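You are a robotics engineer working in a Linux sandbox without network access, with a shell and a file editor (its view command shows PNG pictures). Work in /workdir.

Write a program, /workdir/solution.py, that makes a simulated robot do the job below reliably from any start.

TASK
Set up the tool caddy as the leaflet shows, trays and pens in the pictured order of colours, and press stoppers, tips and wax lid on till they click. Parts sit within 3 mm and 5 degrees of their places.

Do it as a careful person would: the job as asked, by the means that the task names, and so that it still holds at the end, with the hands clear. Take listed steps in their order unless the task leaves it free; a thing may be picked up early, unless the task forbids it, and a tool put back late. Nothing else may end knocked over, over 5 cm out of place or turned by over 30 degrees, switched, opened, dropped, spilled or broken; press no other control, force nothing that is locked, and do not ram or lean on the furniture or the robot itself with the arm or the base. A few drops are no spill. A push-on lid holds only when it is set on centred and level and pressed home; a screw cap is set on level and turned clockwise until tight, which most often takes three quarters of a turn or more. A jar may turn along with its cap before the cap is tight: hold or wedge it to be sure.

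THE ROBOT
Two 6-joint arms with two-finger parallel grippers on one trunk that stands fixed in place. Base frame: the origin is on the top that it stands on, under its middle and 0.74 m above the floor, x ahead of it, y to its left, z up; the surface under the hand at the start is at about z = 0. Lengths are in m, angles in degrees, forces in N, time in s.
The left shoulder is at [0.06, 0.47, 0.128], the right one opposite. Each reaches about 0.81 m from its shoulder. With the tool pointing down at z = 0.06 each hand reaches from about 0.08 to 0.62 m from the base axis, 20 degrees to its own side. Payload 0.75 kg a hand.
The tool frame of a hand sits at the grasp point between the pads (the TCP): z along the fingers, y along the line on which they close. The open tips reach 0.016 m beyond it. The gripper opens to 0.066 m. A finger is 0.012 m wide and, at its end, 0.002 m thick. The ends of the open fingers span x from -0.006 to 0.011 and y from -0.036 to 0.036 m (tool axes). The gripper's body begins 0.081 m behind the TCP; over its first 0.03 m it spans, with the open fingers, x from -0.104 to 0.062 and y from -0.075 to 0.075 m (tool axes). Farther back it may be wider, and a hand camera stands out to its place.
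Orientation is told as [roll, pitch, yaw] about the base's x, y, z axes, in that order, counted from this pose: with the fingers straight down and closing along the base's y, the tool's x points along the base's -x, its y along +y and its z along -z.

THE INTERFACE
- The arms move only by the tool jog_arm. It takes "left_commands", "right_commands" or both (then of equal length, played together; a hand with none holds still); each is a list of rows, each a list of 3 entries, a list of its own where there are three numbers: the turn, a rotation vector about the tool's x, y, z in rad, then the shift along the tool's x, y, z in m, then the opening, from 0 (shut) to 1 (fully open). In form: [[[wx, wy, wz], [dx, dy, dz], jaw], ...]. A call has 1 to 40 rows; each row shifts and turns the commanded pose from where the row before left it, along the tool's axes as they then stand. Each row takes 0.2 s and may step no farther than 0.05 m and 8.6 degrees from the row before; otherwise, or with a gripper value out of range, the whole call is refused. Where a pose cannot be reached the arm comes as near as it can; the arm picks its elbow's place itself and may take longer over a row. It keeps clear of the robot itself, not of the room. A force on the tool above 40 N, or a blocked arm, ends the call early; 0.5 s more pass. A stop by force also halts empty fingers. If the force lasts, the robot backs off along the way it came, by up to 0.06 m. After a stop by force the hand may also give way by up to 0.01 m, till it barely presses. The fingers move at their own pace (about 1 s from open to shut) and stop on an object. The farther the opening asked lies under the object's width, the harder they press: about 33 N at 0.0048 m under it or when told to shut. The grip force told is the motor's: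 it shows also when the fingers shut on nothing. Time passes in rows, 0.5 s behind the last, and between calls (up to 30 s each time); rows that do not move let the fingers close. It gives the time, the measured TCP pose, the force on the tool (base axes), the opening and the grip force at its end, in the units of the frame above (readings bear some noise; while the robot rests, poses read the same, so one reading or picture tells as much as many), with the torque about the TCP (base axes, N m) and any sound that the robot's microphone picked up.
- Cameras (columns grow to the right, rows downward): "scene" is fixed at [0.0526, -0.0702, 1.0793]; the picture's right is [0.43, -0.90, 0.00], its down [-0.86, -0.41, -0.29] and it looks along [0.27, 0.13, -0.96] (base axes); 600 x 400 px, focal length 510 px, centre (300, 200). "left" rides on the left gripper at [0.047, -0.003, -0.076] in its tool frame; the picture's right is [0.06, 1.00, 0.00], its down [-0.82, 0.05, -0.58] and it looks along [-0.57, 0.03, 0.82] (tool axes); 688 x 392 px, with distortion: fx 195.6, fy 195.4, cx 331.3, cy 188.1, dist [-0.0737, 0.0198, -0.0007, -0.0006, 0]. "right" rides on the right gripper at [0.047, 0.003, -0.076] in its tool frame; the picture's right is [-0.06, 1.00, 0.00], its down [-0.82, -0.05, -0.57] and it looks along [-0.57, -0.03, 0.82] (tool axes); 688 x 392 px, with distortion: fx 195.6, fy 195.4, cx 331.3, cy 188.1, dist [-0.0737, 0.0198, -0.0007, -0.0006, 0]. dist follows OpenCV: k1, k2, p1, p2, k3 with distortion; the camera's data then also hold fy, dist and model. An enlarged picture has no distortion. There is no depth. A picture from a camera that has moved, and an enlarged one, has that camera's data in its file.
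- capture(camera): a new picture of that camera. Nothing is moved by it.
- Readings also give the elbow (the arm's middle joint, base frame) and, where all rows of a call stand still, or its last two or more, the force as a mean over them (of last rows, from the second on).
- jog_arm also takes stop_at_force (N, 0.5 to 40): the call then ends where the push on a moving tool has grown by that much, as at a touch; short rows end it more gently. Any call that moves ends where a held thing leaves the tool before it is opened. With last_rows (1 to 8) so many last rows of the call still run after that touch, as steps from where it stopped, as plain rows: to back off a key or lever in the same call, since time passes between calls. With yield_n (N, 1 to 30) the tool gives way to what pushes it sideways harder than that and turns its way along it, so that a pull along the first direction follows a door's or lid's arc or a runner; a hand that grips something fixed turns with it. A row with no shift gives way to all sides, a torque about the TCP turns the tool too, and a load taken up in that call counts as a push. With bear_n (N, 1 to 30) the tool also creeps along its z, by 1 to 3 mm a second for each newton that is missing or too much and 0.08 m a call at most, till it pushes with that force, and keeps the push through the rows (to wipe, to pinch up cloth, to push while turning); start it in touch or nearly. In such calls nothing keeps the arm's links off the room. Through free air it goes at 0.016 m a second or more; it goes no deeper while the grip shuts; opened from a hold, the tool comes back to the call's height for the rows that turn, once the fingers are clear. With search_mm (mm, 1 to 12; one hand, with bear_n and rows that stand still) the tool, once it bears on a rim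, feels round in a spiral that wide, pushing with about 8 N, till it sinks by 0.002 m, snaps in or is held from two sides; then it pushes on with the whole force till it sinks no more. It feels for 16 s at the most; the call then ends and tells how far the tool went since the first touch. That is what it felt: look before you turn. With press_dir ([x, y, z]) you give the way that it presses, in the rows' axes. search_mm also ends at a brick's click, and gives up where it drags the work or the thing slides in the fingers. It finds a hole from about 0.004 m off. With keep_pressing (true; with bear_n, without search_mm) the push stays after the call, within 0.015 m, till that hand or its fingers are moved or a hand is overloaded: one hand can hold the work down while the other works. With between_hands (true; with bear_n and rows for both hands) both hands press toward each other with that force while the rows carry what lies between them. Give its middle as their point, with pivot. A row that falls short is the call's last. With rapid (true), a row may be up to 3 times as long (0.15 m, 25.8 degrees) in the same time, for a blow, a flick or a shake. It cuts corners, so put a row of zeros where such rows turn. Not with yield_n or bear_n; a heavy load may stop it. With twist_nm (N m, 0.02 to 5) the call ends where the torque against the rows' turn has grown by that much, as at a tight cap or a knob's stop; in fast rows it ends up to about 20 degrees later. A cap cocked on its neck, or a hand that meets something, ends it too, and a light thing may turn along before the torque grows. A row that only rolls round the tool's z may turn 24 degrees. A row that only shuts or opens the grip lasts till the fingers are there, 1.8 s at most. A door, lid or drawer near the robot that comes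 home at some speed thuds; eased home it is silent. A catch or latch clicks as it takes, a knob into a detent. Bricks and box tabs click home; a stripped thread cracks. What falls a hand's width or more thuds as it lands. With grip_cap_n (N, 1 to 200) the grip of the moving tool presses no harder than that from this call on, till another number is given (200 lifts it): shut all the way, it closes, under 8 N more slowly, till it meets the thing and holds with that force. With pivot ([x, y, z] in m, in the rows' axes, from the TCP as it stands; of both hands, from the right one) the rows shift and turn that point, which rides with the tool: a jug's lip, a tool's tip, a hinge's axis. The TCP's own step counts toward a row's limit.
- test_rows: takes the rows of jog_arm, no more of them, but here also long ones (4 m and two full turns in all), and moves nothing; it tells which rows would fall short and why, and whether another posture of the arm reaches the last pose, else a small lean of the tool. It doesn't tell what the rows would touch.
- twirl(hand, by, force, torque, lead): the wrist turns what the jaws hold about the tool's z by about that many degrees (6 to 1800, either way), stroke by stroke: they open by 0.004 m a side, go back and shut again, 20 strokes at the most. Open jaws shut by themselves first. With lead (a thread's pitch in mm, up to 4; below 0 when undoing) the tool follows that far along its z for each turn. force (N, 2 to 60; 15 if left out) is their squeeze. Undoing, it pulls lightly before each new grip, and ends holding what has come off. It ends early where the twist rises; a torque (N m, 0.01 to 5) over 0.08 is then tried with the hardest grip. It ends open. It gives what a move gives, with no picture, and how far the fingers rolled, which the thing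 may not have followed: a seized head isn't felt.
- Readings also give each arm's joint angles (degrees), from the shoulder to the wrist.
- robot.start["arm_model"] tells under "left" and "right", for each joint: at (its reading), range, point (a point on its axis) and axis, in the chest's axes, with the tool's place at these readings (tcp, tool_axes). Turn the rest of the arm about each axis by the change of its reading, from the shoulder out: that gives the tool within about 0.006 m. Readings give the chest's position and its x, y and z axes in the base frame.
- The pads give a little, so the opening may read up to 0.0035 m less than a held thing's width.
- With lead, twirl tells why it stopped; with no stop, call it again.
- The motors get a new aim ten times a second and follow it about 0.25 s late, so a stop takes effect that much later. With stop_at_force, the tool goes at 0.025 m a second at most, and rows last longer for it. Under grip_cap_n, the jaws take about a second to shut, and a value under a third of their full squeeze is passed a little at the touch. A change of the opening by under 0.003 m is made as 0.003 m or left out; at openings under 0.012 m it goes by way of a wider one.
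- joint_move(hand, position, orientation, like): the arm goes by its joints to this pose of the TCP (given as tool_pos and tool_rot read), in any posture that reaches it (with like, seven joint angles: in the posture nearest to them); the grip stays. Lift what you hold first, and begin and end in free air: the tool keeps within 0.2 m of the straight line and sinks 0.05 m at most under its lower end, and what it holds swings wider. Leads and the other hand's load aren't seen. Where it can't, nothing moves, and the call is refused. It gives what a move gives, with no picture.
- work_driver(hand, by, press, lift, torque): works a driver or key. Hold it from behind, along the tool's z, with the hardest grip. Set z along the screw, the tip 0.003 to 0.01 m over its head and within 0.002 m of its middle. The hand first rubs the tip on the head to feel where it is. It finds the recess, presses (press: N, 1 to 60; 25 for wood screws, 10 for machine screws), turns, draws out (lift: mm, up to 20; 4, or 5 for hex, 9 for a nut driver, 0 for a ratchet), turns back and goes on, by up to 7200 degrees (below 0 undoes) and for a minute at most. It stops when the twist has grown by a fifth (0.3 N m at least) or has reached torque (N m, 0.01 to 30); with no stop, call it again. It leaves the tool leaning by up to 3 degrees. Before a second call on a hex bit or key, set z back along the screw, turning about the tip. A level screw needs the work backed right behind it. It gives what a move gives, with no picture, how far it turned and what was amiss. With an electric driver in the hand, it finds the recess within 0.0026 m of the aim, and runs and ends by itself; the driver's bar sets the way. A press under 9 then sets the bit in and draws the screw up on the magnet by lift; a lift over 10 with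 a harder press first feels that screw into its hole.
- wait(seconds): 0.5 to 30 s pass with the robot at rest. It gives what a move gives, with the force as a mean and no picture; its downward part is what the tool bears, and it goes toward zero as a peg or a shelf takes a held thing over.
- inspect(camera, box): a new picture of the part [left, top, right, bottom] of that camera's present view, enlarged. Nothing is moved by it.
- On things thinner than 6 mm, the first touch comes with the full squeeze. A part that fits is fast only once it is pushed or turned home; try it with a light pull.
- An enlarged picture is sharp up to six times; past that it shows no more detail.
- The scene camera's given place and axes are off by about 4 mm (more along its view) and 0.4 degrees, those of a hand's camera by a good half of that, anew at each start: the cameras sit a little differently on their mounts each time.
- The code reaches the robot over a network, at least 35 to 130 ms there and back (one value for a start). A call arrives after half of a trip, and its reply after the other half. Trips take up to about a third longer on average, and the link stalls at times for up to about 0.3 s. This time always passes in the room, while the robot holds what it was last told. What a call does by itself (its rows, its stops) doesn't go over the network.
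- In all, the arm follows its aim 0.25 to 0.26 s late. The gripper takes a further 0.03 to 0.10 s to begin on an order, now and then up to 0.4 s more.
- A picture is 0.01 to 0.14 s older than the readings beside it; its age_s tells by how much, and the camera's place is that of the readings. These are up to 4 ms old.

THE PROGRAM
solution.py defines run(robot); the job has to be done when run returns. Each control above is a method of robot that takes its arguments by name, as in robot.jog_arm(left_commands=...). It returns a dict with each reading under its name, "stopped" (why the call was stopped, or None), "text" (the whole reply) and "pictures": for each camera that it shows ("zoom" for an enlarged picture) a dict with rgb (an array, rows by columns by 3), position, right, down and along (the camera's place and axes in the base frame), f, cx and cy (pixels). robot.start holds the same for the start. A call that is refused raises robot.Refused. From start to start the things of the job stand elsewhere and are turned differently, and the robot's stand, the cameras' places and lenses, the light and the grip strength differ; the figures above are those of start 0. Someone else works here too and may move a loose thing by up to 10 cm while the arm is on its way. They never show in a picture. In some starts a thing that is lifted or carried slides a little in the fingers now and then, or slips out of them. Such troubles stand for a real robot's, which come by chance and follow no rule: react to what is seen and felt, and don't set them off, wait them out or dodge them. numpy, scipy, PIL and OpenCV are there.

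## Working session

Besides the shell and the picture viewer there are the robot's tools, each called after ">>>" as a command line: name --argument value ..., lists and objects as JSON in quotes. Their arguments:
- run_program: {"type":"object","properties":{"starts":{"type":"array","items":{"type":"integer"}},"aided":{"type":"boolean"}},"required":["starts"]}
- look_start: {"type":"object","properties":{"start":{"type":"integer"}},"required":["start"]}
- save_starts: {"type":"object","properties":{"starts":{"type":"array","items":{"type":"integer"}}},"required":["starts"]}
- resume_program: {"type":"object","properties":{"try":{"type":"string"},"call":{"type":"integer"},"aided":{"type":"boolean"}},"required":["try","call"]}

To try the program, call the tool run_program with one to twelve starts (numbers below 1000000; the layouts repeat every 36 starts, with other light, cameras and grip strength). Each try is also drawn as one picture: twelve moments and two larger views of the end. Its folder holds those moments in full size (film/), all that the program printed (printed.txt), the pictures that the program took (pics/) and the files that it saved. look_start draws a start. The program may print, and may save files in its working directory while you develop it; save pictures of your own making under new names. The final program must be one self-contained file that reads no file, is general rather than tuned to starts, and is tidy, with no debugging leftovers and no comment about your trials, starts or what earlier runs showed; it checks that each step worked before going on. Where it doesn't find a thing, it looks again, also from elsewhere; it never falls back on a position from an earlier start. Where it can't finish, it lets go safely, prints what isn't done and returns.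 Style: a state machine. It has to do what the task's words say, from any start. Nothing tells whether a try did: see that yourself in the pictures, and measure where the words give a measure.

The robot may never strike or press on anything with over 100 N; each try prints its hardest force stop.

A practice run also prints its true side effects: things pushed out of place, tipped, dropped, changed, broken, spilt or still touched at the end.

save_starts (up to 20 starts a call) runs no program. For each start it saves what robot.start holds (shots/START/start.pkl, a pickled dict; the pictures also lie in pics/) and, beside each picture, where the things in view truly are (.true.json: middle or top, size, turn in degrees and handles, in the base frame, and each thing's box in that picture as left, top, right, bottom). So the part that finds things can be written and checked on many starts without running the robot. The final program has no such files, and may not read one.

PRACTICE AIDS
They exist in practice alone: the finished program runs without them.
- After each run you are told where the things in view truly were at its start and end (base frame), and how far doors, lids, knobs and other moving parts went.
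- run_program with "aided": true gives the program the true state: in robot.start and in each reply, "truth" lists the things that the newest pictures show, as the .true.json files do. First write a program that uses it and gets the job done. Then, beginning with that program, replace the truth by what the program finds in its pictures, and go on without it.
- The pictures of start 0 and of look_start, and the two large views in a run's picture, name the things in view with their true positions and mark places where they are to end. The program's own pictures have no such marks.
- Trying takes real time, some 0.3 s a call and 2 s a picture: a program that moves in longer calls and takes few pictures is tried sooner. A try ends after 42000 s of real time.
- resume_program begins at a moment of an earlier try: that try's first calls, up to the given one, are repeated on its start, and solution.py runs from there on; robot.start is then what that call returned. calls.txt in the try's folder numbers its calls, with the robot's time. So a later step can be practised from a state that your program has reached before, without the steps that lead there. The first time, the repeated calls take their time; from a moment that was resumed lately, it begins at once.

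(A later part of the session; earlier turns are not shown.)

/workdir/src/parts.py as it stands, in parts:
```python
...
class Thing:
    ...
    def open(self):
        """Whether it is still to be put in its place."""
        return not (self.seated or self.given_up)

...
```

```bash
cd /workdir && cat src/fit.py
```

```text
from geom import *

# ------------------------------------------------------ pictures and models

class View:
    """An undistorted picture with its pinhole camera (pose: camera to base)."""

    def __init__(self, picture, camera_pose=None):
        self.rgb = np.ascontiguousarray(picture["rgb"])
        self.height, self.width = self.rgb.shape[:2]
        self.f = float(picture["f"])
        self.centre = np.array([picture["cx"], picture["cy"]], float) - 0.5
        self.pose = camera_of(picture) if camera_pose is None else camera_pose
        self.cache = {}

    def project(self, P):
        C = apply(inv(self.pose), P)
        return self.f * C[..., :2] / np.maximum(C[..., 2:], 1e-4) + self.centre

    def rays(self, uv):
        d = (np.asarray(uv, float) - self.centre) / self.f
        return np.concatenate([d, np.ones(d.shape[:-1] + (1,))], -1) @ self.pose[:3, :3].T

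    def on_level(self, uv, z):
        """Where the rays through these pixels meet the level plane at height z."""
        d, eye = self.rays(uv), self.pose[:3, 3]
        return eye + d * ((z - eye[2]) / np.minimum(d[..., 2:], -1e-6))

    def inside(self, uv, border=0):
        return ((uv[..., 0] >= border) & (uv[..., 0] <= self.width - 1 - border)
                & (uv[..., 1] >= border) & (uv[..., 1] <= self.height - 1 - border))

    def pixels_per_m(self, point):
        return self.f / max(0.02, apply(inv(self.pose), point)[2])

    def smooth(self, sigma):
        """Blurred brightness and two colour differences."""
        if sigma not in self.cache:
            mix = np.array([[0.33, 0.34, 0.33], [0.7, -0.7, 0], [0.4, 0.4, -0.8]], np.float32)
            image = cv2.transform(self.rgb.astype(np.float32), mix)
            self.cache[sigma] = cv2.GaussianBlur(image, (0, 0), sigma)
        return self.cache[sigma]


def camera_of(picture):
    u, _, vt = np.linalg.svd(np.array([picture["right"], picture["down"], picture["along"]]).T)
    return pose(u @ vt, picture["position"])


def sample(image, uv):
    uv = np.asarray(uv, np.float32)
    flat = uv.reshape(-1, 2)
    rows = len(flat) // 1024 + 1
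    grid = np.zeros((rows * 1024, 2), np.float32)
    grid[:len(flat)] = flat
    out = cv2.remap(image, grid.reshape(rows, 1024, 2), None, cv2.INTER_LINEAR,
                    borderMode=cv2.BORDER_REPLICATE)
    return out.reshape((-1,) + image.shape[2:])[:len(flat)].reshape(uv.shape[:-1] + image.shape[2:])


class Shape:
    """A body as its edges (with both face normals) and its triangles."""

    def __init__(self):
        self.edges = np.zeros((0, 4, 3))
        self.weight = np.zeros(0)
        self.outline_only = np.zeros(0, bool)
        self.triangles = np.zeros((0, 3, 3))

    def loft(self, rings, weights=None, sides=1.0, curved=False, ends=(-Z, Z), caps=(True, True)):
        """Adds the surface through rings that run anticlockwise, seen from the last one."""
        rings = np.asarray(rings, float)
        after = np.roll(rings, -1, 1)
        normals = np.cross(after[1:] - rings[:-1], rings[1:] - after[:-1])
        normals /= np.linalg.norm(normals, axis=2, keepdims=True) + 1e-15
        count = rings.shape[1]
        faces = np.concatenate([np.broadcast_to(ends[0], (1, count, 3)), normals,
                                np.broadcast_to(ends[1], (1, count, 3))])
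        weights = np.ones(len(rings)) if weights is None else np.asarray(weights, float)
        sides = np.broadcast_to(sides, (len(rings) - 1, count))
        around = np.stack([rings, after, faces[:-1], faces[1:]], 2).reshape(-1, 4, 3)
        upward = np.stack([rings[:-1], rings[1:], normals, np.roll(normals, 1, 1)], 2).reshape(-1, 4, 3)
        weight = np.r_[np.repeat(weights, count), sides.ravel()]
        outline = np.r_[np.repeat(weights < 0, count), np.full(len(upward), curved) | (sides.ravel() < 0)]
        keep = weight != 0
        self.edges = np.concatenate([self.edges, np.concatenate([around, upward])[keep]])
        self.weight = np.r_[self.weight, np.abs(weight[keep])]
        self.outline_only = np.r_[self.outline_only, outline[keep]]
        coarse = rings[:, ::3] if curved else rings
        after = np.roll(coarse, -1, 1)
        parts = [self.triangles,
                 np.stack([coarse[:-1], after[:-1], after[1:]], 2).reshape(-1, 3, 3),
                 np.stack([coarse[:-1], after[1:], coarse[1:]], 2).reshape(-1, 3, 3)]
        for ring, capped in zip(coarse[[0, -1]], caps):
            if capped:
                parts.append(np.stack([np.broadcast_to(ring[0], ring[2:].shape), ring[1:-1], ring[2:]], 1))
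        self.triangles = np.concatenate(parts)
        return self

    def prism(self, outline, low, high, **options):
        return self.loft([level(outline, low), level(outline, high)], **options)

    def hollow(self, outline, low, high, **options):
        """Adds a pocket that is open at the top."""
        return self.loft([level(outline, low)[::-1], level(outline, high)[::-1]],
                         ends=(Z, Z), caps=(False, False), **options)

    def turned(self, profile, **options):
        """Adds a body of revolution from (radius, height) pairs."""
        return self.loft([level(circle(r), z) for r, z in profile], curved=True, **options)

    @property
    def vertices(self):
        return self.triangles.reshape(-1, 3)

    def points(self, eye, spacing):
        """Points on the edges that face the eye: edge numbers and places along them."""
        a, b, n1, n2 = self.edges.transpose(1, 0, 2)
        sight = eye - (a + b) / 2
        sight /= np.linalg.norm(sight, axis=1, keepdims=True)
        front1, front2 = (n1 * sight).sum(1) > 0, (n2 * sight).sum(1) > 0
        concave = (np.cross(n1, n2) * (b - a)).sum(1) > 1e-9
        seen = np.where(self.outline_only, (front1 ^ front2) & ~concave,
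                        np.where(concave, front1 & front2, front1 | front2))
        length = np.linalg.norm(np.cross(b - a, sight), axis=1) * seen
        ends = np.cumsum(length)
        marks = np.arange(spacing / 2, ends[-1], spacing)
        index = np.searchsorted(ends, marks)
        return index, 1 - (ends[index] - marks) / length[index]

    def at(self, index, share):
        a, b = self.edges[index, 0], self.edges[index, 1]
        return a + share[:, None] * (b - a), (b - a) / np.linalg.norm(b - a, axis=1, keepdims=True)

    def hides(self, P, eye, clear=0.0006):
        """Which of the points (in this shape's frame) the shape hides from the eye."""
        a, b, c = (self.triangles - eye).transpose(1, 0, 2)
        sides = np.stack([np.cross(a, b), np.cross(b, c), np.cross(c, a)])
        volume = (sides[0] * c).sum(1)
        sides = (sides * np.sign(volume)[:, None]).astype(np.float32)
        d = P - eye
        reach = np.linalg.norm(d, axis=1)
        s0, s1, s2 = (d / reach[:, None]).astype(np.float32) @ sides.transpose(0, 2, 1)
        hit = (s0 > 0) & (s1 > 0) & (s2 > 0)
        return (hit & (np.abs(volume) < (s0 + s1 + s2) * (reach[:, None] - clear))).any(1)


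def level(outline, z):
    outline = np.asarray(outline, float)
    return np.c_[outline, np.full(len(outline), z)]


def circle(radius, centre=(0, 0), count=48):
    a = np.arange(count) * 2 * math.pi / count
    return np.c_[np.cos(a), np.sin(a)] * radius + centre


def rectangle(x0, x1, y0, y1):
    return np.array([[x0, y0], [x1, y0], [x1, y1], [x0, y1]], float)


def mirrored(half):
    """A whole outline from its right half, given from front to back."""
    half = np.asarray(half, float)
    return np.vstack([half, half[::-1] * [-1, 1]])


# ------------------------------------------------------------ edge fitting

def cover(view, bodies, grow=0):
    """Mask of the pixels that convex bodies (arrays of corners in the base frame) cover."""
    mask = np.zeros((view.height, view.width), np.uint8)
    for corners in bodies:
        ahead = apply(inv(view.pose), corners)[:, 2] > 0.004
        if ahead.sum() >= 3:
            uv = np.clip(view.project(corners[ahead]), -8000, 8000)
            cv2.fillConvexPoly(mask, cv2.convexHull(np.round(uv).astype(np.int32)), 1)
    return cv2.dilate(mask, np.ones((2 * grow + 1,) * 2, np.uint8)) if grow else mask


class Trace:
    """The visible edge points of posed shapes in one view, and the picture's edges near them."""

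    def __init__(self, view, T, group, blockers=(), mask=None, count=320):
        self.view = view
        bodies = [(shape, T @ place) for shape, place in group] + list(blockers)
        eye = view.pose[:3, 3]
        middle = view.on_level([view.width / 2, view.height / 2], T[2, 3])
        size = max(np.ptp(shape.vertices, axis=0).max() for shape, _ in group)
        near = T[:3, 3] if size < 0.15 or np.linalg.norm(middle - T[:3, 3]) > 0.2 else middle
        self.scale = view.pixels_per_m(near)
        spacing = max(3.0 / self.scale, min(size, view.width / self.scale) / 90)
        found = []
        for shape, place in group:
            index, share = shape.points(apply(inv(T @ place), eye), spacing)
            P, D = shape.at(index, share)
            found.append(np.c_[apply(place, P), D @ place[:3, :3].T, shape.weight[index]])
        rows = np.vstack(found)
        world = apply(T, rows[:, :3])
        uv = view.project(world)
        keep = view.inside(uv, 3) & (apply(inv(view.pose), world)[:, 2] > 0.02)
        if mask is not None:
            keep &= sample(mask, uv) == 0
        rows = rows[keep]
        rows = rows[np.unique(np.linspace(0, len(rows) - 1, min(len(rows), 2 * count)).astype(int))]
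        for shape, place in bodies:
            if len(rows):
                back = inv(place)
                rows = rows[~shape.hides(apply(back @ T, rows[:, :3]), apply(back, eye))]
        self.P, self.D, self.weight = rows[:, :3], rows[:, 3:6], rows[:, 6]

    def __len__(self):
        return len(self.P)

    def lines(self, T):
        """Picture positions and unit normals of the points at this pose."""
        uv = self.view.project(apply(T, self.P))
        along = self.view.project(apply(T, self.P + 1e-4 * self.D)) - uv
        along /= np.linalg.norm(along, axis=1, keepdims=True) + 1e-12
        return uv, along[:, ::-1] * [1, -1]

    def search(self, T, radius, most=4):
        """Finds the strongest edges of the picture across each point, within radius pixels."""
        self.uv, self.normal = self.lines(T)
        step = 0.5 if radius <= 8 else 1.0 if radius <= 20 else 2.0
        steps = np.arange(-radius - 2 * step, radius + 2.5 * step, step)
        across = self.uv[:, None] + steps[:, None] * self.normal[:, None]
        along = self.normal[:, None, ::-1] * [1, -1] * (1 + step)
        image = self.view.smooth(0.4 + 0.8 * step)
        profile = sum(sample(image, across + k * along) for k in (-1, 0, 1)) / 3
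        slope = np.linalg.norm(profile[:, 2:] - profile[:, :-2], axis=2) / (2 * step)
        before, here, behind = slope[:, :-2], slope[:, 1:-1], slope[:, 2:]
        contrast = here * (0.6 + 0.8 * step) / (25 + profile[:, 2:-2, 0])
        contrast = np.where((here >= before) & (here > behind), contrast, 0)
        best = np.argsort(-contrast, axis=1)[:, :most]
        pick = lambda a: np.take_along_axis(a, best, 1)
        bend = np.minimum(pick(before) - 2 * pick(here) + pick(behind), -1e-6)
        self.offset = steps[2:-2][best] + step * np.clip((pick(before) - pick(behind)) / (2 * bend), -1, 1)
        self.strength = pick(contrast) ** 2 / (pick(contrast) ** 2 + 0.02 ** 2)

    def match(self, T, sigma):
        """Distance to the likeliest edges, the weight of each point, and the Jacobian."""
        M = inv(self.view.pose) @ T
        C = apply(M, self.P)
        uv = self.view.f * C[:, :2] / C[:, 2:] + self.view.centre
        miss = self.offset - ((uv - self.uv) * self.normal).sum(1, keepdims=True)
        likely = self.strength * np.exp(-0.5 * (miss / sigma) ** 2)
        total = likely.sum(1) + 1e-9
        pull = np.c_[self.normal, -(self.normal * C[:, :2]).sum(1) / C[:, 2]] * (self.view.f / C[:, 2:])
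        pull = pull @ M[:3, :3]
        return ((likely * miss).sum(1) / total, self.weight * total / (total + 0.3),
                np.c_[pull, np.cross(self.P, pull)])

    def best_shift(self, T, radius):
        """The shift in the picture, within radius pixels, that puts most points on edges."""
        step = max(1.0, radius / 12)
        image = self.view.smooth(round(0.4 + 0.6 * step, 1))
        light = (0.6 + 0.6 * step) / (25 + image[..., :1])
        gx = cv2.Sobel(image, -1, 1, 0, ksize=1) * light / 2
        gy = cv2.Sobel(image, -1, 0, 1, ksize=1) * light / 2
        tensor = np.stack([(gx * gx).sum(2), (gx * gy).sum(2), (gy * gy).sum(2)], 2)
        few = slice(None, None, 1 + len(self) // 160)
        uv, n = (a[few] for a in self.lines(T))
        span = np.arange(-radius, radius + step / 2, step)
        shifts = np.stack(np.meshgrid(span, span), -1).reshape(-1, 2)
        t = sample(tensor, uv + shifts[:, None])
        across = t[..., 0] * n[:, 0] ** 2 + 2 * t[..., 1] * n[:, 0] * n[:, 1] + t[..., 2] * n[:, 1] ** 2
        power = np.maximum(across - 3 * (t[..., 0] + t[..., 2] - across), 0)
        score = (power / (power + 0.035 ** 2)) @ self.weight[few]
        return shifts[np.argmax(score * (1 - 0.12 * (shifts ** 2).sum(1) / radius ** 2))]


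def nudged(T, step):
    return T @ pose(rot(step[3:]), step[:3])


def offset_of(T0, T):
    D = inv(T0) @ T
    return np.r_[D[:3, 3], rotvec(D)]


class Fit:
    """A fitted pose, the share of edge points that the picture bears out, and its information."""

    def __init__(self, T, score=0.0, information=None, traces=()):
        self.T, self.score, self.traces = T, score, traces
        self.information = np.zeros((6, 6)) if information is None else information


def best_fit(fits):
    return max(fits, key=lambda fit: fit.score)


def fit_pose(views, group, T0, prior, reach, blockers=(), masks=None, slide=0.0):
    """Fits rigidly joined shapes to the edges in the views.

    prior is the 6 x 6 information about the pose (shift, then turn, in its own axes),
    reach how far (m) an edge may lie from its guess, slide how far the whole may.
    """
    masks = masks or [None] * len(views)
    T = T0

    def visible():
        found = [Trace(v, T, group, blockers, m) for v, m in zip(views, masks)]
        return [t for t in found if len(t) >= 12]

    traces = visible()
    if traces and slide:
        first = traces[0]
        shift = first.best_shift(T, max(4.0, slide * first.scale))
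        _, normal = first.lines(T)
        first.search(T, 2)
        J = first.match(T, 1.0)[2]
        H = J.T @ J / len(J) * 4 + prior + np.diag([0, 0, 0, 1e5, 1e5, 1e5])
        T = nudged(T, np.linalg.solve(H, J.T @ (normal @ shift) / len(J) * 4))
        traces = visible()
    H = np.zeros((6, 6))
    for stage, share in enumerate((1.0, 0.45, 0.0)):
        if stage == 2:
            traces = visible()
        if not traces:
            return Fit(T0)
        radii = [float(np.clip(reach * share * t.scale, 3.0, 40.0)) for t in traces]
        for t, radius in zip(traces, radii):
            t.search(T, radius)
        for narrowing in (0.55, 0.55, 0.45, 0.45, 0.35, 0.3, 0.25, 0.25):
            H, g = np.zeros((6, 6)), np.zeros(6)
            for t, radius in zip(traces, radii):
                sigma = max(0.8, radius * narrowing)
                miss, weight, J = t.match(T, sigma)
                weight = weight * min(1.0, 40 / len(t)) / (0.5 * sigma) ** 2
                H += (J.T * weight) @ J
                g += J.T @ (weight * miss)
            T = nudged(T, np.linalg.solve(H + prior, g - prior @ offset_of(T0, T)))
    weights = [t.match(T, 1.0)[1].sum() * 1.3 / t.weight.sum() for t in traces]
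    return Fit(T, float(np.average(weights, weights=[len(t) for t in traces])), H, traces)


def freed(information, roll):
    """The information about a pose that may also have rolled by so many degrees about its own z."""
    return np.linalg.inv(np.linalg.inv(information) + np.diag([0, 0, 0, 0, 0, (roll * RAD) ** 2]))


def spread(shift, turn, frame=np.eye(4)):
    """Information for a pose of which a frame is known to these shifts (m) and turns (degrees) in its own axes."""
    into = np.kron(np.eye(2), frame[:3, :3].T)
    into[:3, 3:] = frame[:3, :3].T @ np.cross(np.eye(3), frame[:3, 3]).T
    return into.T @ np.diag(1 / np.r_[np.broadcast_to(shift, 3), np.broadcast_to(turn, 3) * RAD] ** 2) @ into
```

```bash
cd /workdir && cat src/parts.py; sed -n 1,130p src/sight.py
```

```text
from fit import *

# ---------------------------------------------------- the things of the job

MM = 0.001
POCKET_FLOOR = 0.012
TRAY_SEATS = [pose(None, [x * MM, -0.026, POCKET_FLOOR]) for x in (-96, -32, 32, 96)]
PEN_SEATS = [pose(None, [x * MM, 0.058, POCKET_FLOOR]) for x in (-96, -36, 24)]
POT_SEAT = pose(None, [0.096, 0.058, POCKET_FLOOR])
STOPPER_SEAT = pose(None, [0, 0.0371, 0.003])
LID_SEAT = pose(None, [0, 0, 0.015])
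TIP_SEAT = pose(None, [0, 0, 0.104])
PEN_REST_FLOOR = 0.012
# The rest's rails and plate: from and to where along a pen that lies on it, and their height.
PEN_REST = [(0.011, 0.023, 0.021), (0.081, 0.093, 0.021), (0.011, 0.093, 0.006)]


def caddy_shape():
    shape = Shape().prism(rectangle(-132, 132, -83, 83) * MM, 0, 0.018, weights=[0.5, 1], caps=(False, False))
    shape.prism(rectangle(-132, 54, 30, 83) * MM, 0.018, 0.034, weights=[0.5, 1], ends=(Z, Z))
    pocket = mirrored([[23.15, -46.6], [23.15, 12.25], [10.9, 46.65]]) * MM
    for seat in TRAY_SEATS:
        shape.hollow(pocket + seat[:2, 3], POCKET_FLOOR, 0.018)
    for seat in PEN_SEATS:
        shape.hollow(circle(0.00735, seat[:2, 3]), POCKET_FLOOR, 0.034, curved=True, sides=0, weights=[0, 1])
    return shape.hollow(circle(0.01755, POT_SEAT[:2, 3]), POCKET_FLOOR, 0.018, curved=True, sides=0)


def tray_shape():
    base = mirrored([[22.6, -46], [22.6, 12], [10.5, 46]]) * MM
    wall = mirrored([[22.6, -46], [22.6, 12], [10.55, 28.1], [10.55, 46], [6.05, 46], [6.05, 42.6],
                     [8.45, 42.6], [8.45, 31.7], [6.05, 31.7], [6.05, 29.35], [8.45, 29.35],
                     [8.46, 27.4], [20.5, 11.4], [20.5, -43.8]]) * MM
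    shape = Shape().prism(base, 0, 0.002, weights=[0.6, 0.3], sides=0, caps=(True, False))
    return shape.prism(wall, 0.002, 0.017, weights=[0.3, 1], sides=0.5, ends=(Z, Z), caps=(False, False))


def stopper_shape():
    rings = [(6.8, 3.7, 0), (8.1, 5, 2.05), (8.1, 5, 27), (7.15, 4, 28)]
    return Shape().loft([level(rectangle(-x, x, -y, y), z) * MM for x, y, z in rings])


def tip_shape():
    shape = Shape().turned(np.array([(3.1, 1.2), (4.56, 0), (7, 0), (7, 13.06), (4.96, 16.04)]) * MM,
                           weights=[1, 1, 1, 0.5, 1])
    return shape.prism(rectangle(-5.34, 5.34, -1.45, 1.45) * MM, 0.01604, 0.0258, weights=[0, 1])


def pot_shape():
    profile = np.array([(17, 0), (17, 15), (14.1, 15.01), (14.1, 21), (12.9, 21.01)]) * MM
    return Shape().turned(profile, weights=[1, 1, 0.01, 1, 1])


def lid_shape():
    profile = np.array([(0.5, 9), (14.4, 8.99), (14.41, 0), (17.3, 0), (17.3, 9.6), (16.3, 11)]) * MM
    return Shape().turned(profile, weights=[0, 0, 1, 1, 1, 1], sides=np.array([[0], [0], [0], [1], [1]]))


def pen_shape():
    shape = Shape().turned(np.array([(5, 0), (6.9, 2), (6.9, 98), (5.7, 104)]) * MM, weights=[1, -1, -1, 1])
    nib = np.array([(2.85, 104), (2.85, 109.5), (2.2, 111.2), (1, 112)]) * MM
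    return shape.turned(nib, weights=[0, -3, -3, -3], sides=3)


ROUND = 24
TAMP_GAP = 0.003
ANY_WAY = range(0, 360, 12)
UPRIGHT, UPSIDE_DOWN, ON_Y, ON_X = np.eye(3), rx(180 * RAD), rx(90 * RAD), ry(90 * RAD)


class Kind:
    """A sort of thing.

    turns: how many of its turns about z look alike; sink: how far it goes into its seat;
    slack: how far off it may be aimed; lowest: the least height of the fingers over its foot;
    catch: how far before its seat it clicks, if it does;
    grips: (closing axis, point, width, cost), where no axis means any across z;
    tamps: grips from which the fingers' ends come down on it after TAMP_GAP;
    rests: (orientation, floor, headings to try), the usual one first;
    twins: poses that look much like its own; face: the points whose outline has its colour.
    """

    def __init__(self, name, shape, colours, turns, sink=0.0, slack=0.001, lowest=0.002, catch=0.0,
                 grips=(), tamps=(), rests=(), twins=(), face=None):
        self.name, self.shape, self.colours, self.turns = name, shape, colours, turns
        self.sink, self.slack, self.lowest, self.catch = sink, slack, lowest, catch
        self.grips, self.tamps, self.rests, self.twins = grips, tamps, rests, twins
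        self.group = [(shape, np.eye(4))]
        low, high = shape.vertices.min(0), shape.vertices.max(0)
        self.middle, self.half = (low + high) / 2, (high - low) / 2
        self.corners, self.long = box_points(low, high, 1.0), self.half.max() > 0.03
        self.hull = np.unique(shape.vertices, axis=0)
        self.face = self.hull if face is None else face
        self.skin = np.vstack([self.hull[::1 + len(self.hull) // 60],
                               box_points(low * 0.7, high * [0.7, 0.7, 1], 0.012)])

    def resting(self, R, middle, floor=0.0):
        """The pose with this orientation that has its middle over a point and rests at floor."""
        T = pose(R, np.r_[middle[:2], 0] - R @ self.middle)
        return shifted(T, Z * (floor - apply(T, self.hull)[:, 2].min()))

    def alike(self, T):
        """The poses that can't be told from T."""
        return [T @ pose(rz(2 * math.pi * k / self.turns)) for k in range(self.turns)]

    def nearest(self, T, other):
        return min(self.alike(T), key=lambda A: -np.trace(A[:3, :3].T @ other[:3, :3]))

    def levelled(self, R):
        """The nearest orientation in which it stays when it is put down."""
        ups = [T[:3, :3] @ rest[2] for T in self.alike(np.eye(4)) for rest, _, _ in self.rests]
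        if any(axis is None for axis, *_ in self.grips):
            ups.append(unit(R[2] * [1, 1, 0]))
        up = R @ max(ups, key=lambda up: up @ R[2])
        return rot(unit(np.cross(up, Z)) * math.acos(min(1.0, up[2]))) @ R

    def stands(self, R):
        return self.levelled(R)[2] @ R[2] > 0.95


def box_points(low, high, spacing):
    """Points over the surface of a box, its corners included."""
    axes = [np.linspace(a, b, math.ceil((b - a) / spacing) + 1) for a, b in zip(low, high)]
    grid = np.stack(np.meshgrid(*axes), -1).reshape(-1, 3)
    return grid[(np.isclose(grid, low) | np.isclose(grid, high)).any(1)]


CADDY = Kind("caddy", caddy_shape(), ["wood"], 1)
TRAY = Kind("tray", tray_shape(), ["green", "white", "pink", "blue"], 1, sink=0.006, lowest=0.0085,
            grips=[(X, (0, -0.012, 0.008), 0.0452, 0), (X, (0, 0.037, 0.008), 0.0211, 0.8),
                   (Y, (0, -0.0449, 0.008), 0.0022, 1.2)],
            rests=[(R, 0.0, ANY_WAY) for R in (UPRIGHT, UPSIDE_DOWN, ON_Y, ON_X, ON_X.T)])
STOPPER = Kind("stopper", stopper_shape(), ["yellow"] * 4, 2, sink=0.014, slack=0.0006, catch=0.0008,
               grips=[(X, (0, 0, 0.0225), 0.0162, 0), (Y, (0, 0, 0.0225), 0.01, 0.2), (Z, (0, 0, 0.014), 0.028, 0.4)],
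               tamps=[(X, (0, 0, 0.0325), 0.0, 0), (Y, (0, 0, 0.0325), 0.0, 0.3)],
               rests=[(R, 0.0, ANY_WAY) for R in (ON_Y, ON_X, UPRIGHT)] + [(UPSIDE_DOWN, 0.0, [])],
               twins=[pose(ry(math.pi), [0, 0, 0.028])])
POT = Kind("wax pot", pot_shape(), ["wax"], ROUND, sink=0.006, slack=0.0008, lowest=0.008,
           grips=[(None, (0, 0, 0.008), 0.034, 0)], face=level(circle(0.0129, count=16), 0.021),
           rests=[(UPRIGHT, 0.0, [0]), (UPSIDE_DOWN, 0.0, [0]), (ON_Y, 0.0, ANY_WAY)])
LID = Kind("lid", lid_shape(), ["red"], ROUND, sink=0.006, slack=0.0005, lowest=0.003, catch=0.0018,
           grips=[(None, (0, 0, 0.005), 0.035, 0)], tamps=[(None, (0, 0, 0.0155), 0.0, 0)],
           rests=[(UPRIGHT, 0.0, [0]), (UPSIDE_DOWN, 0.0, [0]), (ON_Y, 0.0, ANY_WAY)])
PEN = Kind("pen", pen_shape(), ["purple", "orange", "teal"], ROUND, sink=0.022,
           grips=[(None, (0, 0, z * MM), 0.0138, cost)
                  for z, cost in ((58, 0), (46, 0.2), (72, 0.3), (88, 2), (22, 2))],
           rests=[(ON_Y, floor, range(0, 360, 6)) for floor in (PEN_REST_FLOOR, 0.0)],
           twins=[pose(ry(math.pi), [0, 0, z]) for z in (0.104, 0.112)],
           face=np.vstack([level(circle(0.0069, count=12), z) for z in (0.001, 0.103)]))
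TIP = Kind("tip", tip_shape(), ["white"] * 3, 2, sink=0.008, catch=0.0035,
           grips=[(None, (0, 0, 0.0075), 0.014, 0), (Z, (0, 0, 0.0129), 0.0258, 0.6)],
           tamps=[(Y, (0, 0, 0.0205), 0.0029, 0), (X, (0, 0, 0.02), 0.0107, 1)],
           rests=[(ON_X, 0.0, ANY_WAY), (UPRIGHT, 0.0, ANY_WAY)],
           twins=[pose(rz(a * RAD)) for a in range(30, 180, 30)])


class Thing:
    """One part: where it is (None if not known), and its seat on the caddy or on its host."""

    def __init__(self, kind, colour, seat, host=None):
        self.kind, self.colour, self.seat, self.host = kind, colour, seat, host
        self.T = None
        self.seated = self.clicked = self.given_up = False
        self.setbacks = self.moves = self.tamps = self.turns = 0
        self.askew, self.tried = 0.0, []

    @property
    def open(self):
        """Whether it is still to be put in its place."""
        return not (self.seated or self.given_up)

    @property
    def loose(self):
        """Whether it is still to click."""
        return self.kind.catch > 0 and not self.clicked

    @property
    def name(self):
        if self.host:
            return f"{self.kind.name} of the {self.host.name}"
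        return f"{self.colour} {self.kind.name}" if len(self.kind.colours) > 1 else self.kind.name

    @property
    def middle(self):
        return apply(self.T, self.kind.middle)

    def block(self, T):
        """The part at a pose as an obstacle: the pose of its box's middle and half its size."""
        return T @ pose(None, self.kind.middle), self.kind.half + 0.002 * (not self.seated)

    def corners(self, grow=0.0):
        return apply(self.T, self.kind.corners + grow * np.sign(self.kind.corners - self.kind.middle))


# ------------------------------------------------------------------ the hand

FINGER_END = np.array([0.0037, 0, 0.0153])
# Sections of a finger: z, the span in x, and its inner and outer face beyond the opening.
FINGER = np.array([(15.3, -1.3, 8.7, -0.2, 1.4), (-20, -14.3, 15.5, 3.4, 17.8),
                   (-45, -29, 29, 6, 28), (-80, -24, 24, 8, 28)]) * MM
HAND_BOXES = np.array([[(-25, -78, -104), (25, 78, -80)], [(25, -14, -104), (61, 14, -78)],
                       [(-47, -35, -200), (27, 35, -104)], [(-106, -27, -148), (-47, 27, -106)]]) * MM


def finger_shapes(opening):
    """Both fingers as one shape."""
    shape = Shape()
    for side in (-1, 1):
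        shape.loft(finger_corners(opening, side).reshape(4, -1, 3)[[0, 1, 3, 2]].transpose(1, 0, 2))
    return shape


def finger_corners(opening, side, heights=FINGER[:, 0]):
    x0, x1, inner, outer = (np.interp(-heights, -FINGER[:, 0], FINGER[:, k]) for k in range(1, 5))
    return np.vstack([np.c_[x, side * (opening / 2 + y), heights] for x in (x0, x1) for y in (inner, outer)])
from arm import *

# ------------------------------------------------------------------- seeing

# Hue (degrees), the spread allowed in it, and the least saturation, with the table taken as grey.
COLOURS = {"pink": (-33, 15, 0.25), "wax": (-13, 13, 0.4), "red": (-1, 12, 0.5), "orange": (25, 11, 0.66),
           "wood": (28, 13, 0.3), "yellow": (53, 12, 0.5), "green": (130, 28, 0.3), "teal": (180, 22, 0.3),
           "blue": (227, 20, 0.35), "purple": (270, 22, 0.35)}


def ramp(x, middle, width):
    return np.clip(0.5 + (x - middle) / width, 0, 1)


def hsv(image):
    return cv2.split(cv2.cvtColor(np.ascontiguousarray(image, np.float32), cv2.COLOR_RGB2HSV))


def hue_gap(hue, colour):
    return np.abs((hue - COLOURS[colour][0] + 180) % 360 - 180)


def background(value, size):
    """The brightness with everything bright that is narrower than size pixels taken out."""
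    shrink = max(1.0, size / 15)
    small = cv2.resize(value, None, fx=1 / shrink, fy=1 / shrink, interpolation=cv2.INTER_AREA)
    disc = cv2.getStructuringElement(cv2.MORPH_ELLIPSE, (int(size / shrink) | 1,) * 2)
    return cv2.resize(cv2.morphologyEx(small, cv2.MORPH_OPEN, disc), value.shape[::-1]) + 0.02


def likeness(image, colour):
    """How much each pixel of a balanced image looks like a colour, from 0 to 1."""
    hue, saturation, value = hsv(image)
    _, span, least = COLOURS[colour]
    return ramp(-hue_gap(hue, colour), -span, 6) * ramp(saturation, least, 0.1) * ramp(value, 0.16, 0.08)


def colour_masks(image, colour, widths):
    """Masks of the pixels of a colour; white is what is brighter than its background over these widths.

    Shaded wood can be as saturated as orange, but it has less red over its green.
    """
    hue, saturation, value = hsv(image)
    if colour == "orange":
        return [(hue_gap(hue, colour) < 14) & (image[..., 0] - image[..., 1] > 0.13 + 0.26 * value)]
    if colour != "white":
        return [likeness(image, colour) > 0.5]
    lifts = [value / background(value, width) * (saturation < 0.24) * (value > 0.4) for width in widths]
    return [lift > least for lift in lifts for least in (1.14, 1.35)]


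def table_grey(views):
    """The table's colour in one camera: the commonest in its views of the table."""
    pixels = np.vstack([v.rgb[::8, ::8].reshape(-1, 3) for v in views]).astype(np.float32) + 1
    pixels = pixels[pixels.sum(1) > 0.6 * np.median(pixels.sum(1))]
    cast = np.log(pixels[:, [0, 2]] / pixels[:, 1:2])
    middle = np.median(cast, 0)
    for radius in (0.2, 0.15, 0.1, 0.1, 0.07):
        near = np.linalg.norm(cast - middle, axis=1) < radius
        middle = cast[near].mean(0)
    return (np.exp([middle[0], 0, middle[1]]) * np.median(pixels[near, 1])).astype(np.float32)


def balanced(view):
    """The view's colours as shares of the table's."""
    if "balanced" not in view.cache:
        view.cache["balanced"] = cv2.GaussianBlur(view.rgb.astype(np.float32), (0, 0), 0.8) / view.arm.grey
    return view.cache["balanced"]


def finger_mask(view):
    """The pixels that the hand's own fingers cover."""
    if "fingers" not in view.cache:
        tool = view.pose @ inv(view.arm.mount)
        heights = np.r_[FINGER[:-1, 0], -0.06, -0.08]
        view.cache["fingers"] = cover(view, [apply(tool, finger_corners(view.opening, side, heights[k:k + 2]))
                                             for side in (-1, 1) for k in range(4)], 6)
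    return view.cache["fingers"]


def colour_match(view, thing, T):
    """How well the outline of a held part at a pose agrees with the pixels of its colour, from 0 to 1."""
    free = finger_mask(view) == 0
    if thing.colour not in view.cache:
        view.cache[thing.colour] = colour_masks(view.rgb / view.arm.grey, thing.colour, ())[0] & free
    seen, drawn = view.cache[thing.colour], (cover(view, [apply(T, thing.kind.face)]) > 0) & free
    return (seen & drawn).sum() / ((seen | drawn).sum() + 1)


def flatten(views, plane, shape, cell, masks=None):
    """The views laid on a plane (x along columns, y along rows): balanced colours and what is seen."""
    columns, rows = (np.arange(n, dtype=np.float32) * cell for n in shape[::-1])
    image, best = np.zeros(shape + (3,), np.float32), np.zeros(shape, np.float32)
    for view, mask in zip(views, masks or [finger_mask(v) for v in views]):
        M = inv(view.pose) @ plane
        H = np.array([[view.f, 0, view.centre[0]], [0, view.f, view.centre[1]], [0, 0, 1]]) @ M[:3, [0, 1, 3]]
        warp = lambda a, how: cv2.warpPerspective(a, H * [cell, cell, 1], shape[::-1], flags=how | cv2.WARP_INVERSE_MAP)
        free = np.pad(1 - mask[1:-1, 1:-1], 1)
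        ex, ey, ez = inv(M)[:3, 3]
        ahead = M[2, 0] * columns + M[2, 1] * rows[:, None] + M[2, 3] > 0.02
        steep = ez ** 2 / ((columns - ex) ** 2 + (rows[:, None] - ey) ** 2 + ez ** 2)
        steep = steep * ahead * warp(free, cv2.INTER_NEAREST)
        better = steep > best
        if better.any():
            image[better], best[better] = warp(balanced(view), cv2.INTER_LINEAR)[better], steep[better]
    return image, best > 0.08


def caddy_guess(views, low, high):
    """The likeliest caddy-sized wooden rectangle that the views show between two corners: its score and pose."""
    cell, size = 0.005, 76
    plane = pose(None, [low[0] - size * cell / 2, low[1] - size * cell / 2, 0.018])
    shape = tuple((np.subtract(high, low)[::-1] / cell).astype(int) + size)
    image, seen = flatten(views, plane, shape, cell)
    wood = (2 * likeness(image, "wood") - 1).astype(np.float32) * seen
    x, y = np.meshgrid(*[(np.arange(size) - size / 2 + 0.5) * cell] * 2)
    angles = np.arange(0, 180, 4) * RAD
    scores = []
    for a in angles:
        beyond = np.maximum(np.abs(x * math.cos(a) + y * math.sin(a)) - CADDY.half[0],
                            np.abs(y * math.cos(a) - x * math.sin(a)) - CADDY.half[1])
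        stencil = np.where(beyond < 0, 1.0, -1.0 * (beyond < 0.03)).astype(np.float32)
        scores.append(cv2.matchTemplate(wood, stencil, cv2.TM_CCORR) / np.abs(stencil).sum())
    turn, row, column = np.unravel_index(np.argmax(scores), np.shape(scores))
    place = np.r_[np.add(low, (np.array([column, row]) - 0.5) * cell), 0]
    return float(scores[turn][row, column]), pose(rz(angles[turn]), place)


def fit_caddy(view, group, guess, doubt, mask):
    """The caddy's pose as one view shows it, from a guess that may be off by doubt (m)."""
```

```bash
cd /workdir && python -c "
from PIL import Image
import glob
fs=sorted(glob.glob('runs/071_*/film.png'))
print(Image.open(fs[0]).size)
"
```

```text
(1280, 1000)
```

View /workdir/runs/071_start4948/film.png

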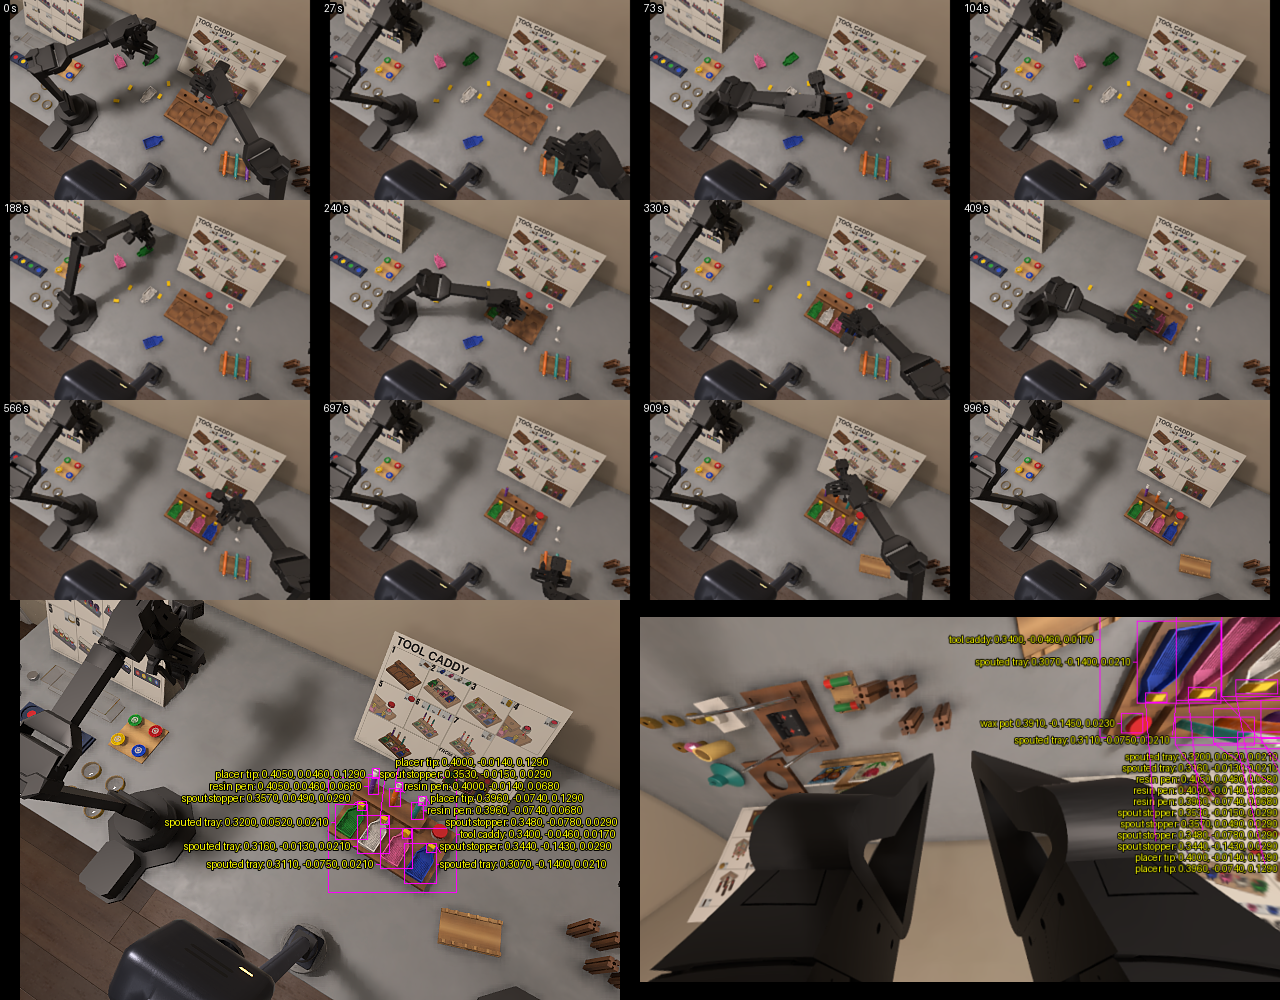

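```bash
cd /workdir && cat > ends.py <<'E'
import sys,glob,cv2,numpy as np
ims=[]
for d in sorted(glob.glob(f'runs/{int(sys.argv[1]):03d}_*')):
    im=cv2.imread(sorted(glob.glob(d+'/film/*'))[-1]); first=cv2.imread(sorted(glob.glob(d+'/film/*'))[0])
    hsv=cv2.cvtColor(im,cv2.COLOR_BGR2HSV)
    pink=((hsv[...,0]>155)&(hsv[...,0]<176)&(hsv[...,1]>90)&(hsv[...,2]>60)).astype(np.float32)
    blue=((hsv[...,0]>105)&(hsv[...,0]<122)&(hsv[...,1]>120)&(hsv[...,2]>50)).astype(np.float32)
    s=cv2.GaussianBlur(pink,(0,0),18)*cv2.GaussianBlur(blue,(0,0),18)
    y,x=np.unravel_index(s.argmax(),s.shape)
    p=cv2.copyMakeBorder(im,150,150,150,150,0)
    c=p[y+150-100:y+150+50,x+150-115:x+150+75]
    c=cv2.convertScaleAbs(cv2.resize(c,None,fx=2,fy=2,interpolation=cv2.INTER_CUBIC),alpha=1.25)
    cv2.putText(c,d[-4:],(4,18),0,0.6,(0,255,255),2); ims.append(c)
while len(ims)%4: ims.append(ims[0]*0)
cv2.imwrite('v/ends.png',np.vstack([np.hstack(ims[i:i+4]) for i in range(0,len(ims),4)]))
E
python ends.py 71
```

```text
(no output)
```

View /workdir/v/ends.png

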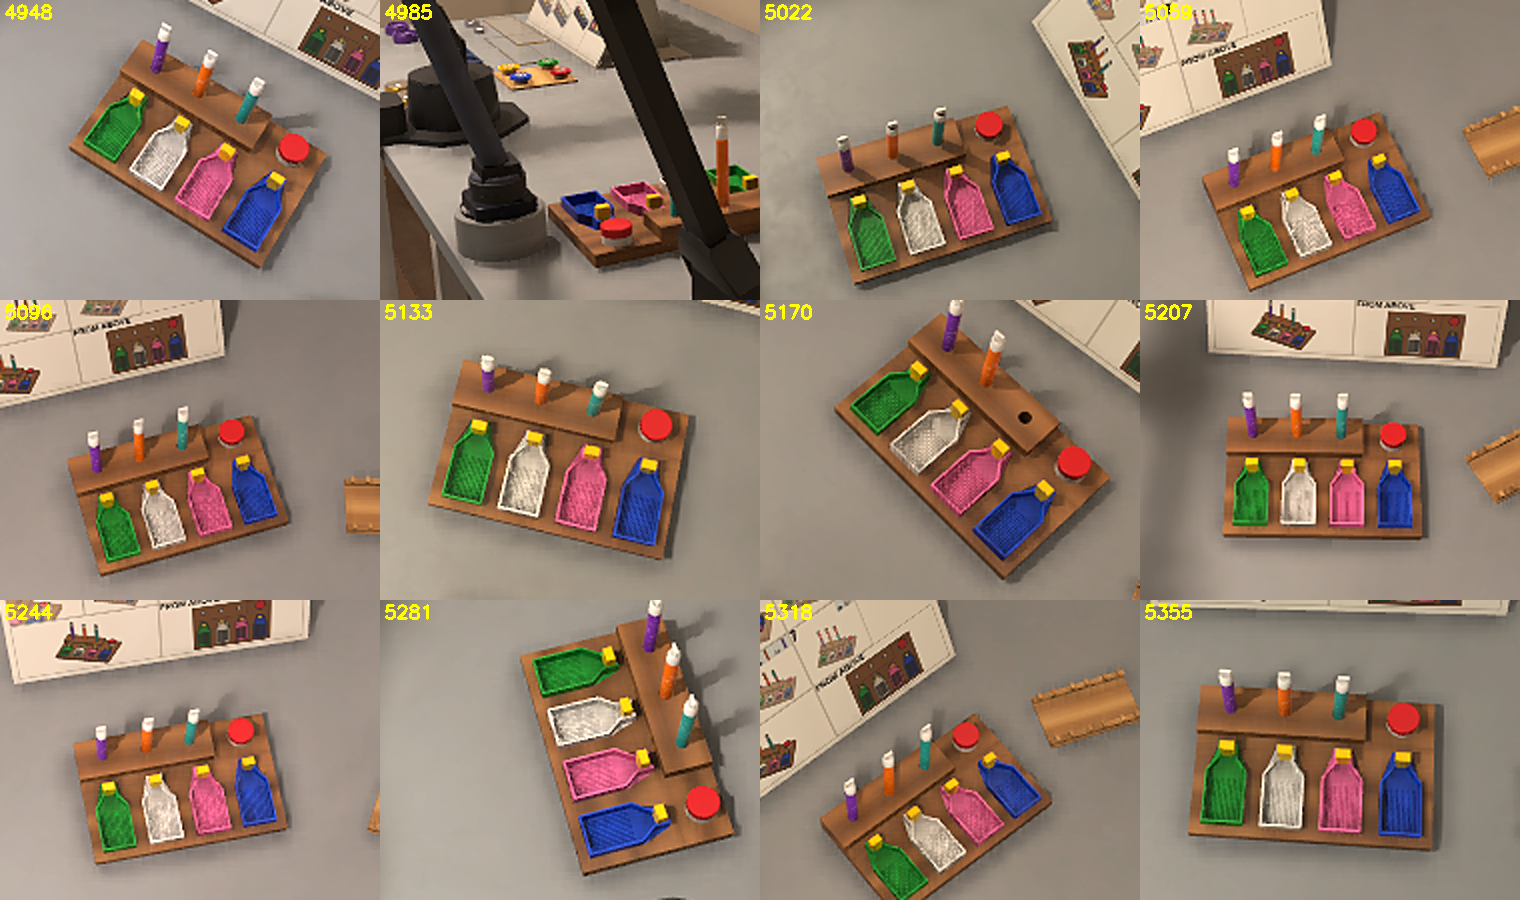

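```bash
cd /workdir && cp src_bak5/*.py src/ && cat t59.py; cat dev.py | head -60; cat src/tracing.py
```

```text
from off import *
import look as LK, sight
mode=sys.argv[1]; real=sight.colour_match
W=float(mode); LK.colour_match=lambda *a: W*real(*a)
scratch(); tracing.ON['print']=False
rng=np.random.default_rng(0); cases=[]
for d in sorted(glob.glob('/workdir/runs/058_*')):
    for f in sorted(glob.glob(d+'/states/*_align.pkl')):
        job,_,_,n=load(f)
        if job.thing.kind is PEN: cases.append((job,view_of('58:'+d[-4:],n+1,job),d[-4:]+job.thing.colour,None))
fs=sorted((int(f.split('/')[-1].split('_')[0]) for f in glob.glob('/workdir/runs/071_start5170/pics/*_zoom.png')))
for k in (137,139):
    job=state('58:3320',460,'align'); assert job.thing.colour=='teal' and job.arm.name=='right'
    job.arm.hold=pose(ry(135*RAD),FINGER_END-0.0015*Z+[0,0.0015,0])@pose(None,[0.002,0,-0.048])
    cases.append((job,pic_view('071_start5170',fs[k-1],job,'right',0.013),f'fail{k}',10))
cases.sort(key=lambda c: real(c[1],c[0].thing,c[0].arm.tool(c[1].q)@c[0].arm.hold))
ims=[]
for job,v,name,more in cases[:6]+cases[8::6]:
    T=job.arm.tool(v.q)@job.arm.hold; im=cv2.convertScaleAbs(v.rgb,alpha=1.3)
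    for m,c in ((finger_mask(v),(0,0,255)),(v.cache[job.thing.colour],(255,255,0)),(cover(v,[apply(T,PEN.face)]),(255,0,0))):
        cv2.drawContours(im,cv2.findContours(m.astype(np.uint8),cv2.RETR_LIST,cv2.CHAIN_APPROX_NONE)[0],-1,c,1)
    x=int(np.clip(v.project(apply(T,PEN.middle))[0],115,v.width-115)); im=im[:,x-115:x+115].copy(); cv2.putText(im,f'{name} {real(v,job.thing,T):.2f}',(2,14),0,0.5,(255,255,255),1); ims.append(cv2.resize(im,(230,390)))
cv2.imwrite('/workdir/v/a.png',np.vstack([np.hstack(ims[:6]),np.hstack(ims[6:12])])[...,::-1])
"""development helpers (not part of the final program)"""
import sys,pickle,json,glob,os
sys.path.insert(0,'/workdir/src')
from geom import *
np.set_printoptions(precision=4,suppress=True,linewidth=200)
def campose(p): return pose(np.array([p['right'],p['down'],p['along']]).T,p['position'])
def proj(p,P):
    c=apply(inv(campose(p)),np.atleast_2d(P)); x=c[:,:2]/c[:,2:]
    if 'dist' in p:
        k1,k2,p1,p2,k3=p['dist']; r2=(x**2).sum(1,keepdims=True)
        x=x*(1+k1*r2+k2*r2**2)
    return x*[p['f'],p.get('fy',p['f'])]+[p['cx'],p['cy']]
def sheet(ims,path,cols=3,w=600):
    ims=[cv2.resize(i,(w,int(w*i.shape[0]/i.shape[1])),interpolation=cv2.INTER_AREA if i.shape[1]>w else cv2.INTER_CUBIC) for i in ims]
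    h=max(i.shape[0] for i in ims)
    ims=[np.pad(i,((0,h-i.shape[0]),(0,0),(0,0))) for i in ims]
    while len(ims)%cols: ims.append(np.zeros_like(ims[0]))
    cv2.imwrite(path,np.vstack([np.hstack(ims[r:r+cols]) for r in range(0,len(ims),cols)])[...,::-1])
def last_run(k=-1): return sorted(glob.glob('/workdir/runs/*_start*'),key=lambda s:int(os.path.basename(s).split('_')[0]))[k]
def scatter(x,y,c=None,title='',w=300,h=230,line=False):
    im=np.full((h,w,3),255,np.uint8); x=np.asarray(x,float); y=np.asarray(y,float)
    x0,x1,y0,y1=x.min(),x.max()+1e-9,y.min(),y.max()+1e-9
    f=lambda a,b:(int(35+(a-x0)/(x1-x0)*(w-45)),int(h-20-(b-y0)/(y1-y0)*(h-40)))
    if y0<0<y1: cv2.line(im,f(x0,0),f(x1,0),(190,190,190))
    if x0<0<x1: cv2.line(im,f(0,y0),f(0,y1),(190,190,190))
    cols=[(0,0,220),(220,0,0),(0,150,0),(200,140,0),(150,0,150),(0,150,150)]
    for i in range(len(x)): cv2.circle(im,f(x[i],y[i]),2,cols[int(c[i])%6 if c is not None else 0],-1)
    for t,p in [(title,(60,12)),(f'{y1:.3g}',(0,24)),(f'{y0:.3g}',(0,h-20)),(f'{x0:.3g}',(30,h-4)),(f'{x1:.3g}',(w-45,h-4))]: cv2.putText(im,t,p,0,0.4,(0,0,0))
    return im
"""dev only: lines that start with 'trace' are removed by the build"""
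import numpy as np, cv2, os, pickle
ON={'print':False,'views':[], 'n':0}
def fmt(a):
    if isinstance(a,np.ndarray): return '['+' '.join(f'{x:.1f}' for x in a.ravel())+']'
    if isinstance(a,(float,np.floating)): return f'{a:.2f}'
    return str(a)
def trace(*a):
    if ON['print']: log('    .',*[fmt(x) for x in a])
def log(*a):
    with open('trace.txt','a') as f: print(*a,file=f)
def trace_sound(r):
    for l in r['text'].split('\n'):
        if not l.startswith(('t:','left_','right_','chest','left joints','right joints','stops so far')): trace('>>',l[:200])
def trace_view(v):
    ON['n']+=1; v.number=ON['n']
    if ON['print']:
        os.makedirs('views',exist_ok=True)
        pickle.dump(dict(png=cv2.imencode('.png',v.rgb)[1],f=v.f,centre=v.centre,q=v.q,opening=v.opening,arm=v.arm.name),open(f'views/{v.number:03d}.pkl','wb'))
def trace_fit(tag,view,fit,T0=None):
    if not ON['print']: return
    im=view.rgb.copy()
    for t in fit.traces:
        if t.view is view:
            uv,_=t.lines(fit.T); w=t.match(fit.T,1.0)[1]/t.weight
            for p,x in zip(uv,w): cv2.circle(im,(int(p[0]*4),int(p[1]*4)),4,(0,255,0) if x>0.4 else (255,0,255),-1,cv2.LINE_AA,2)
    os.makedirs('fits',exist_ok=True); name=f"{view.number:03d}_{tag.replace(' ','-')}"
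    cv2.putText(im,f'{name} {fit.score:.2f}',(4,16),0,0.55,(255,255,0),1); cv2.imwrite(f'fits/{name}.jpg',im[...,::-1])
    d=''
    if T0 is not None:
        d=fmt((fit.T[:3,3]-T0[:3,3])*1000)+fmt(np.degrees(cv2.Rodrigues(fit.T[:3,:3]@T0[:3,:3].T)[0]))
    trace('fit',name,fit.score,d)

def trace_move(arm,start,goal,free):
    if ON['print']:
        with open('moves.pkl','ab') as f: pickle.dump((arm.name,start,goal,arm.q,arm.aim,arm.bias.copy(),arm.play(arm.q),free),f)

def trace_call(*a): pass
```

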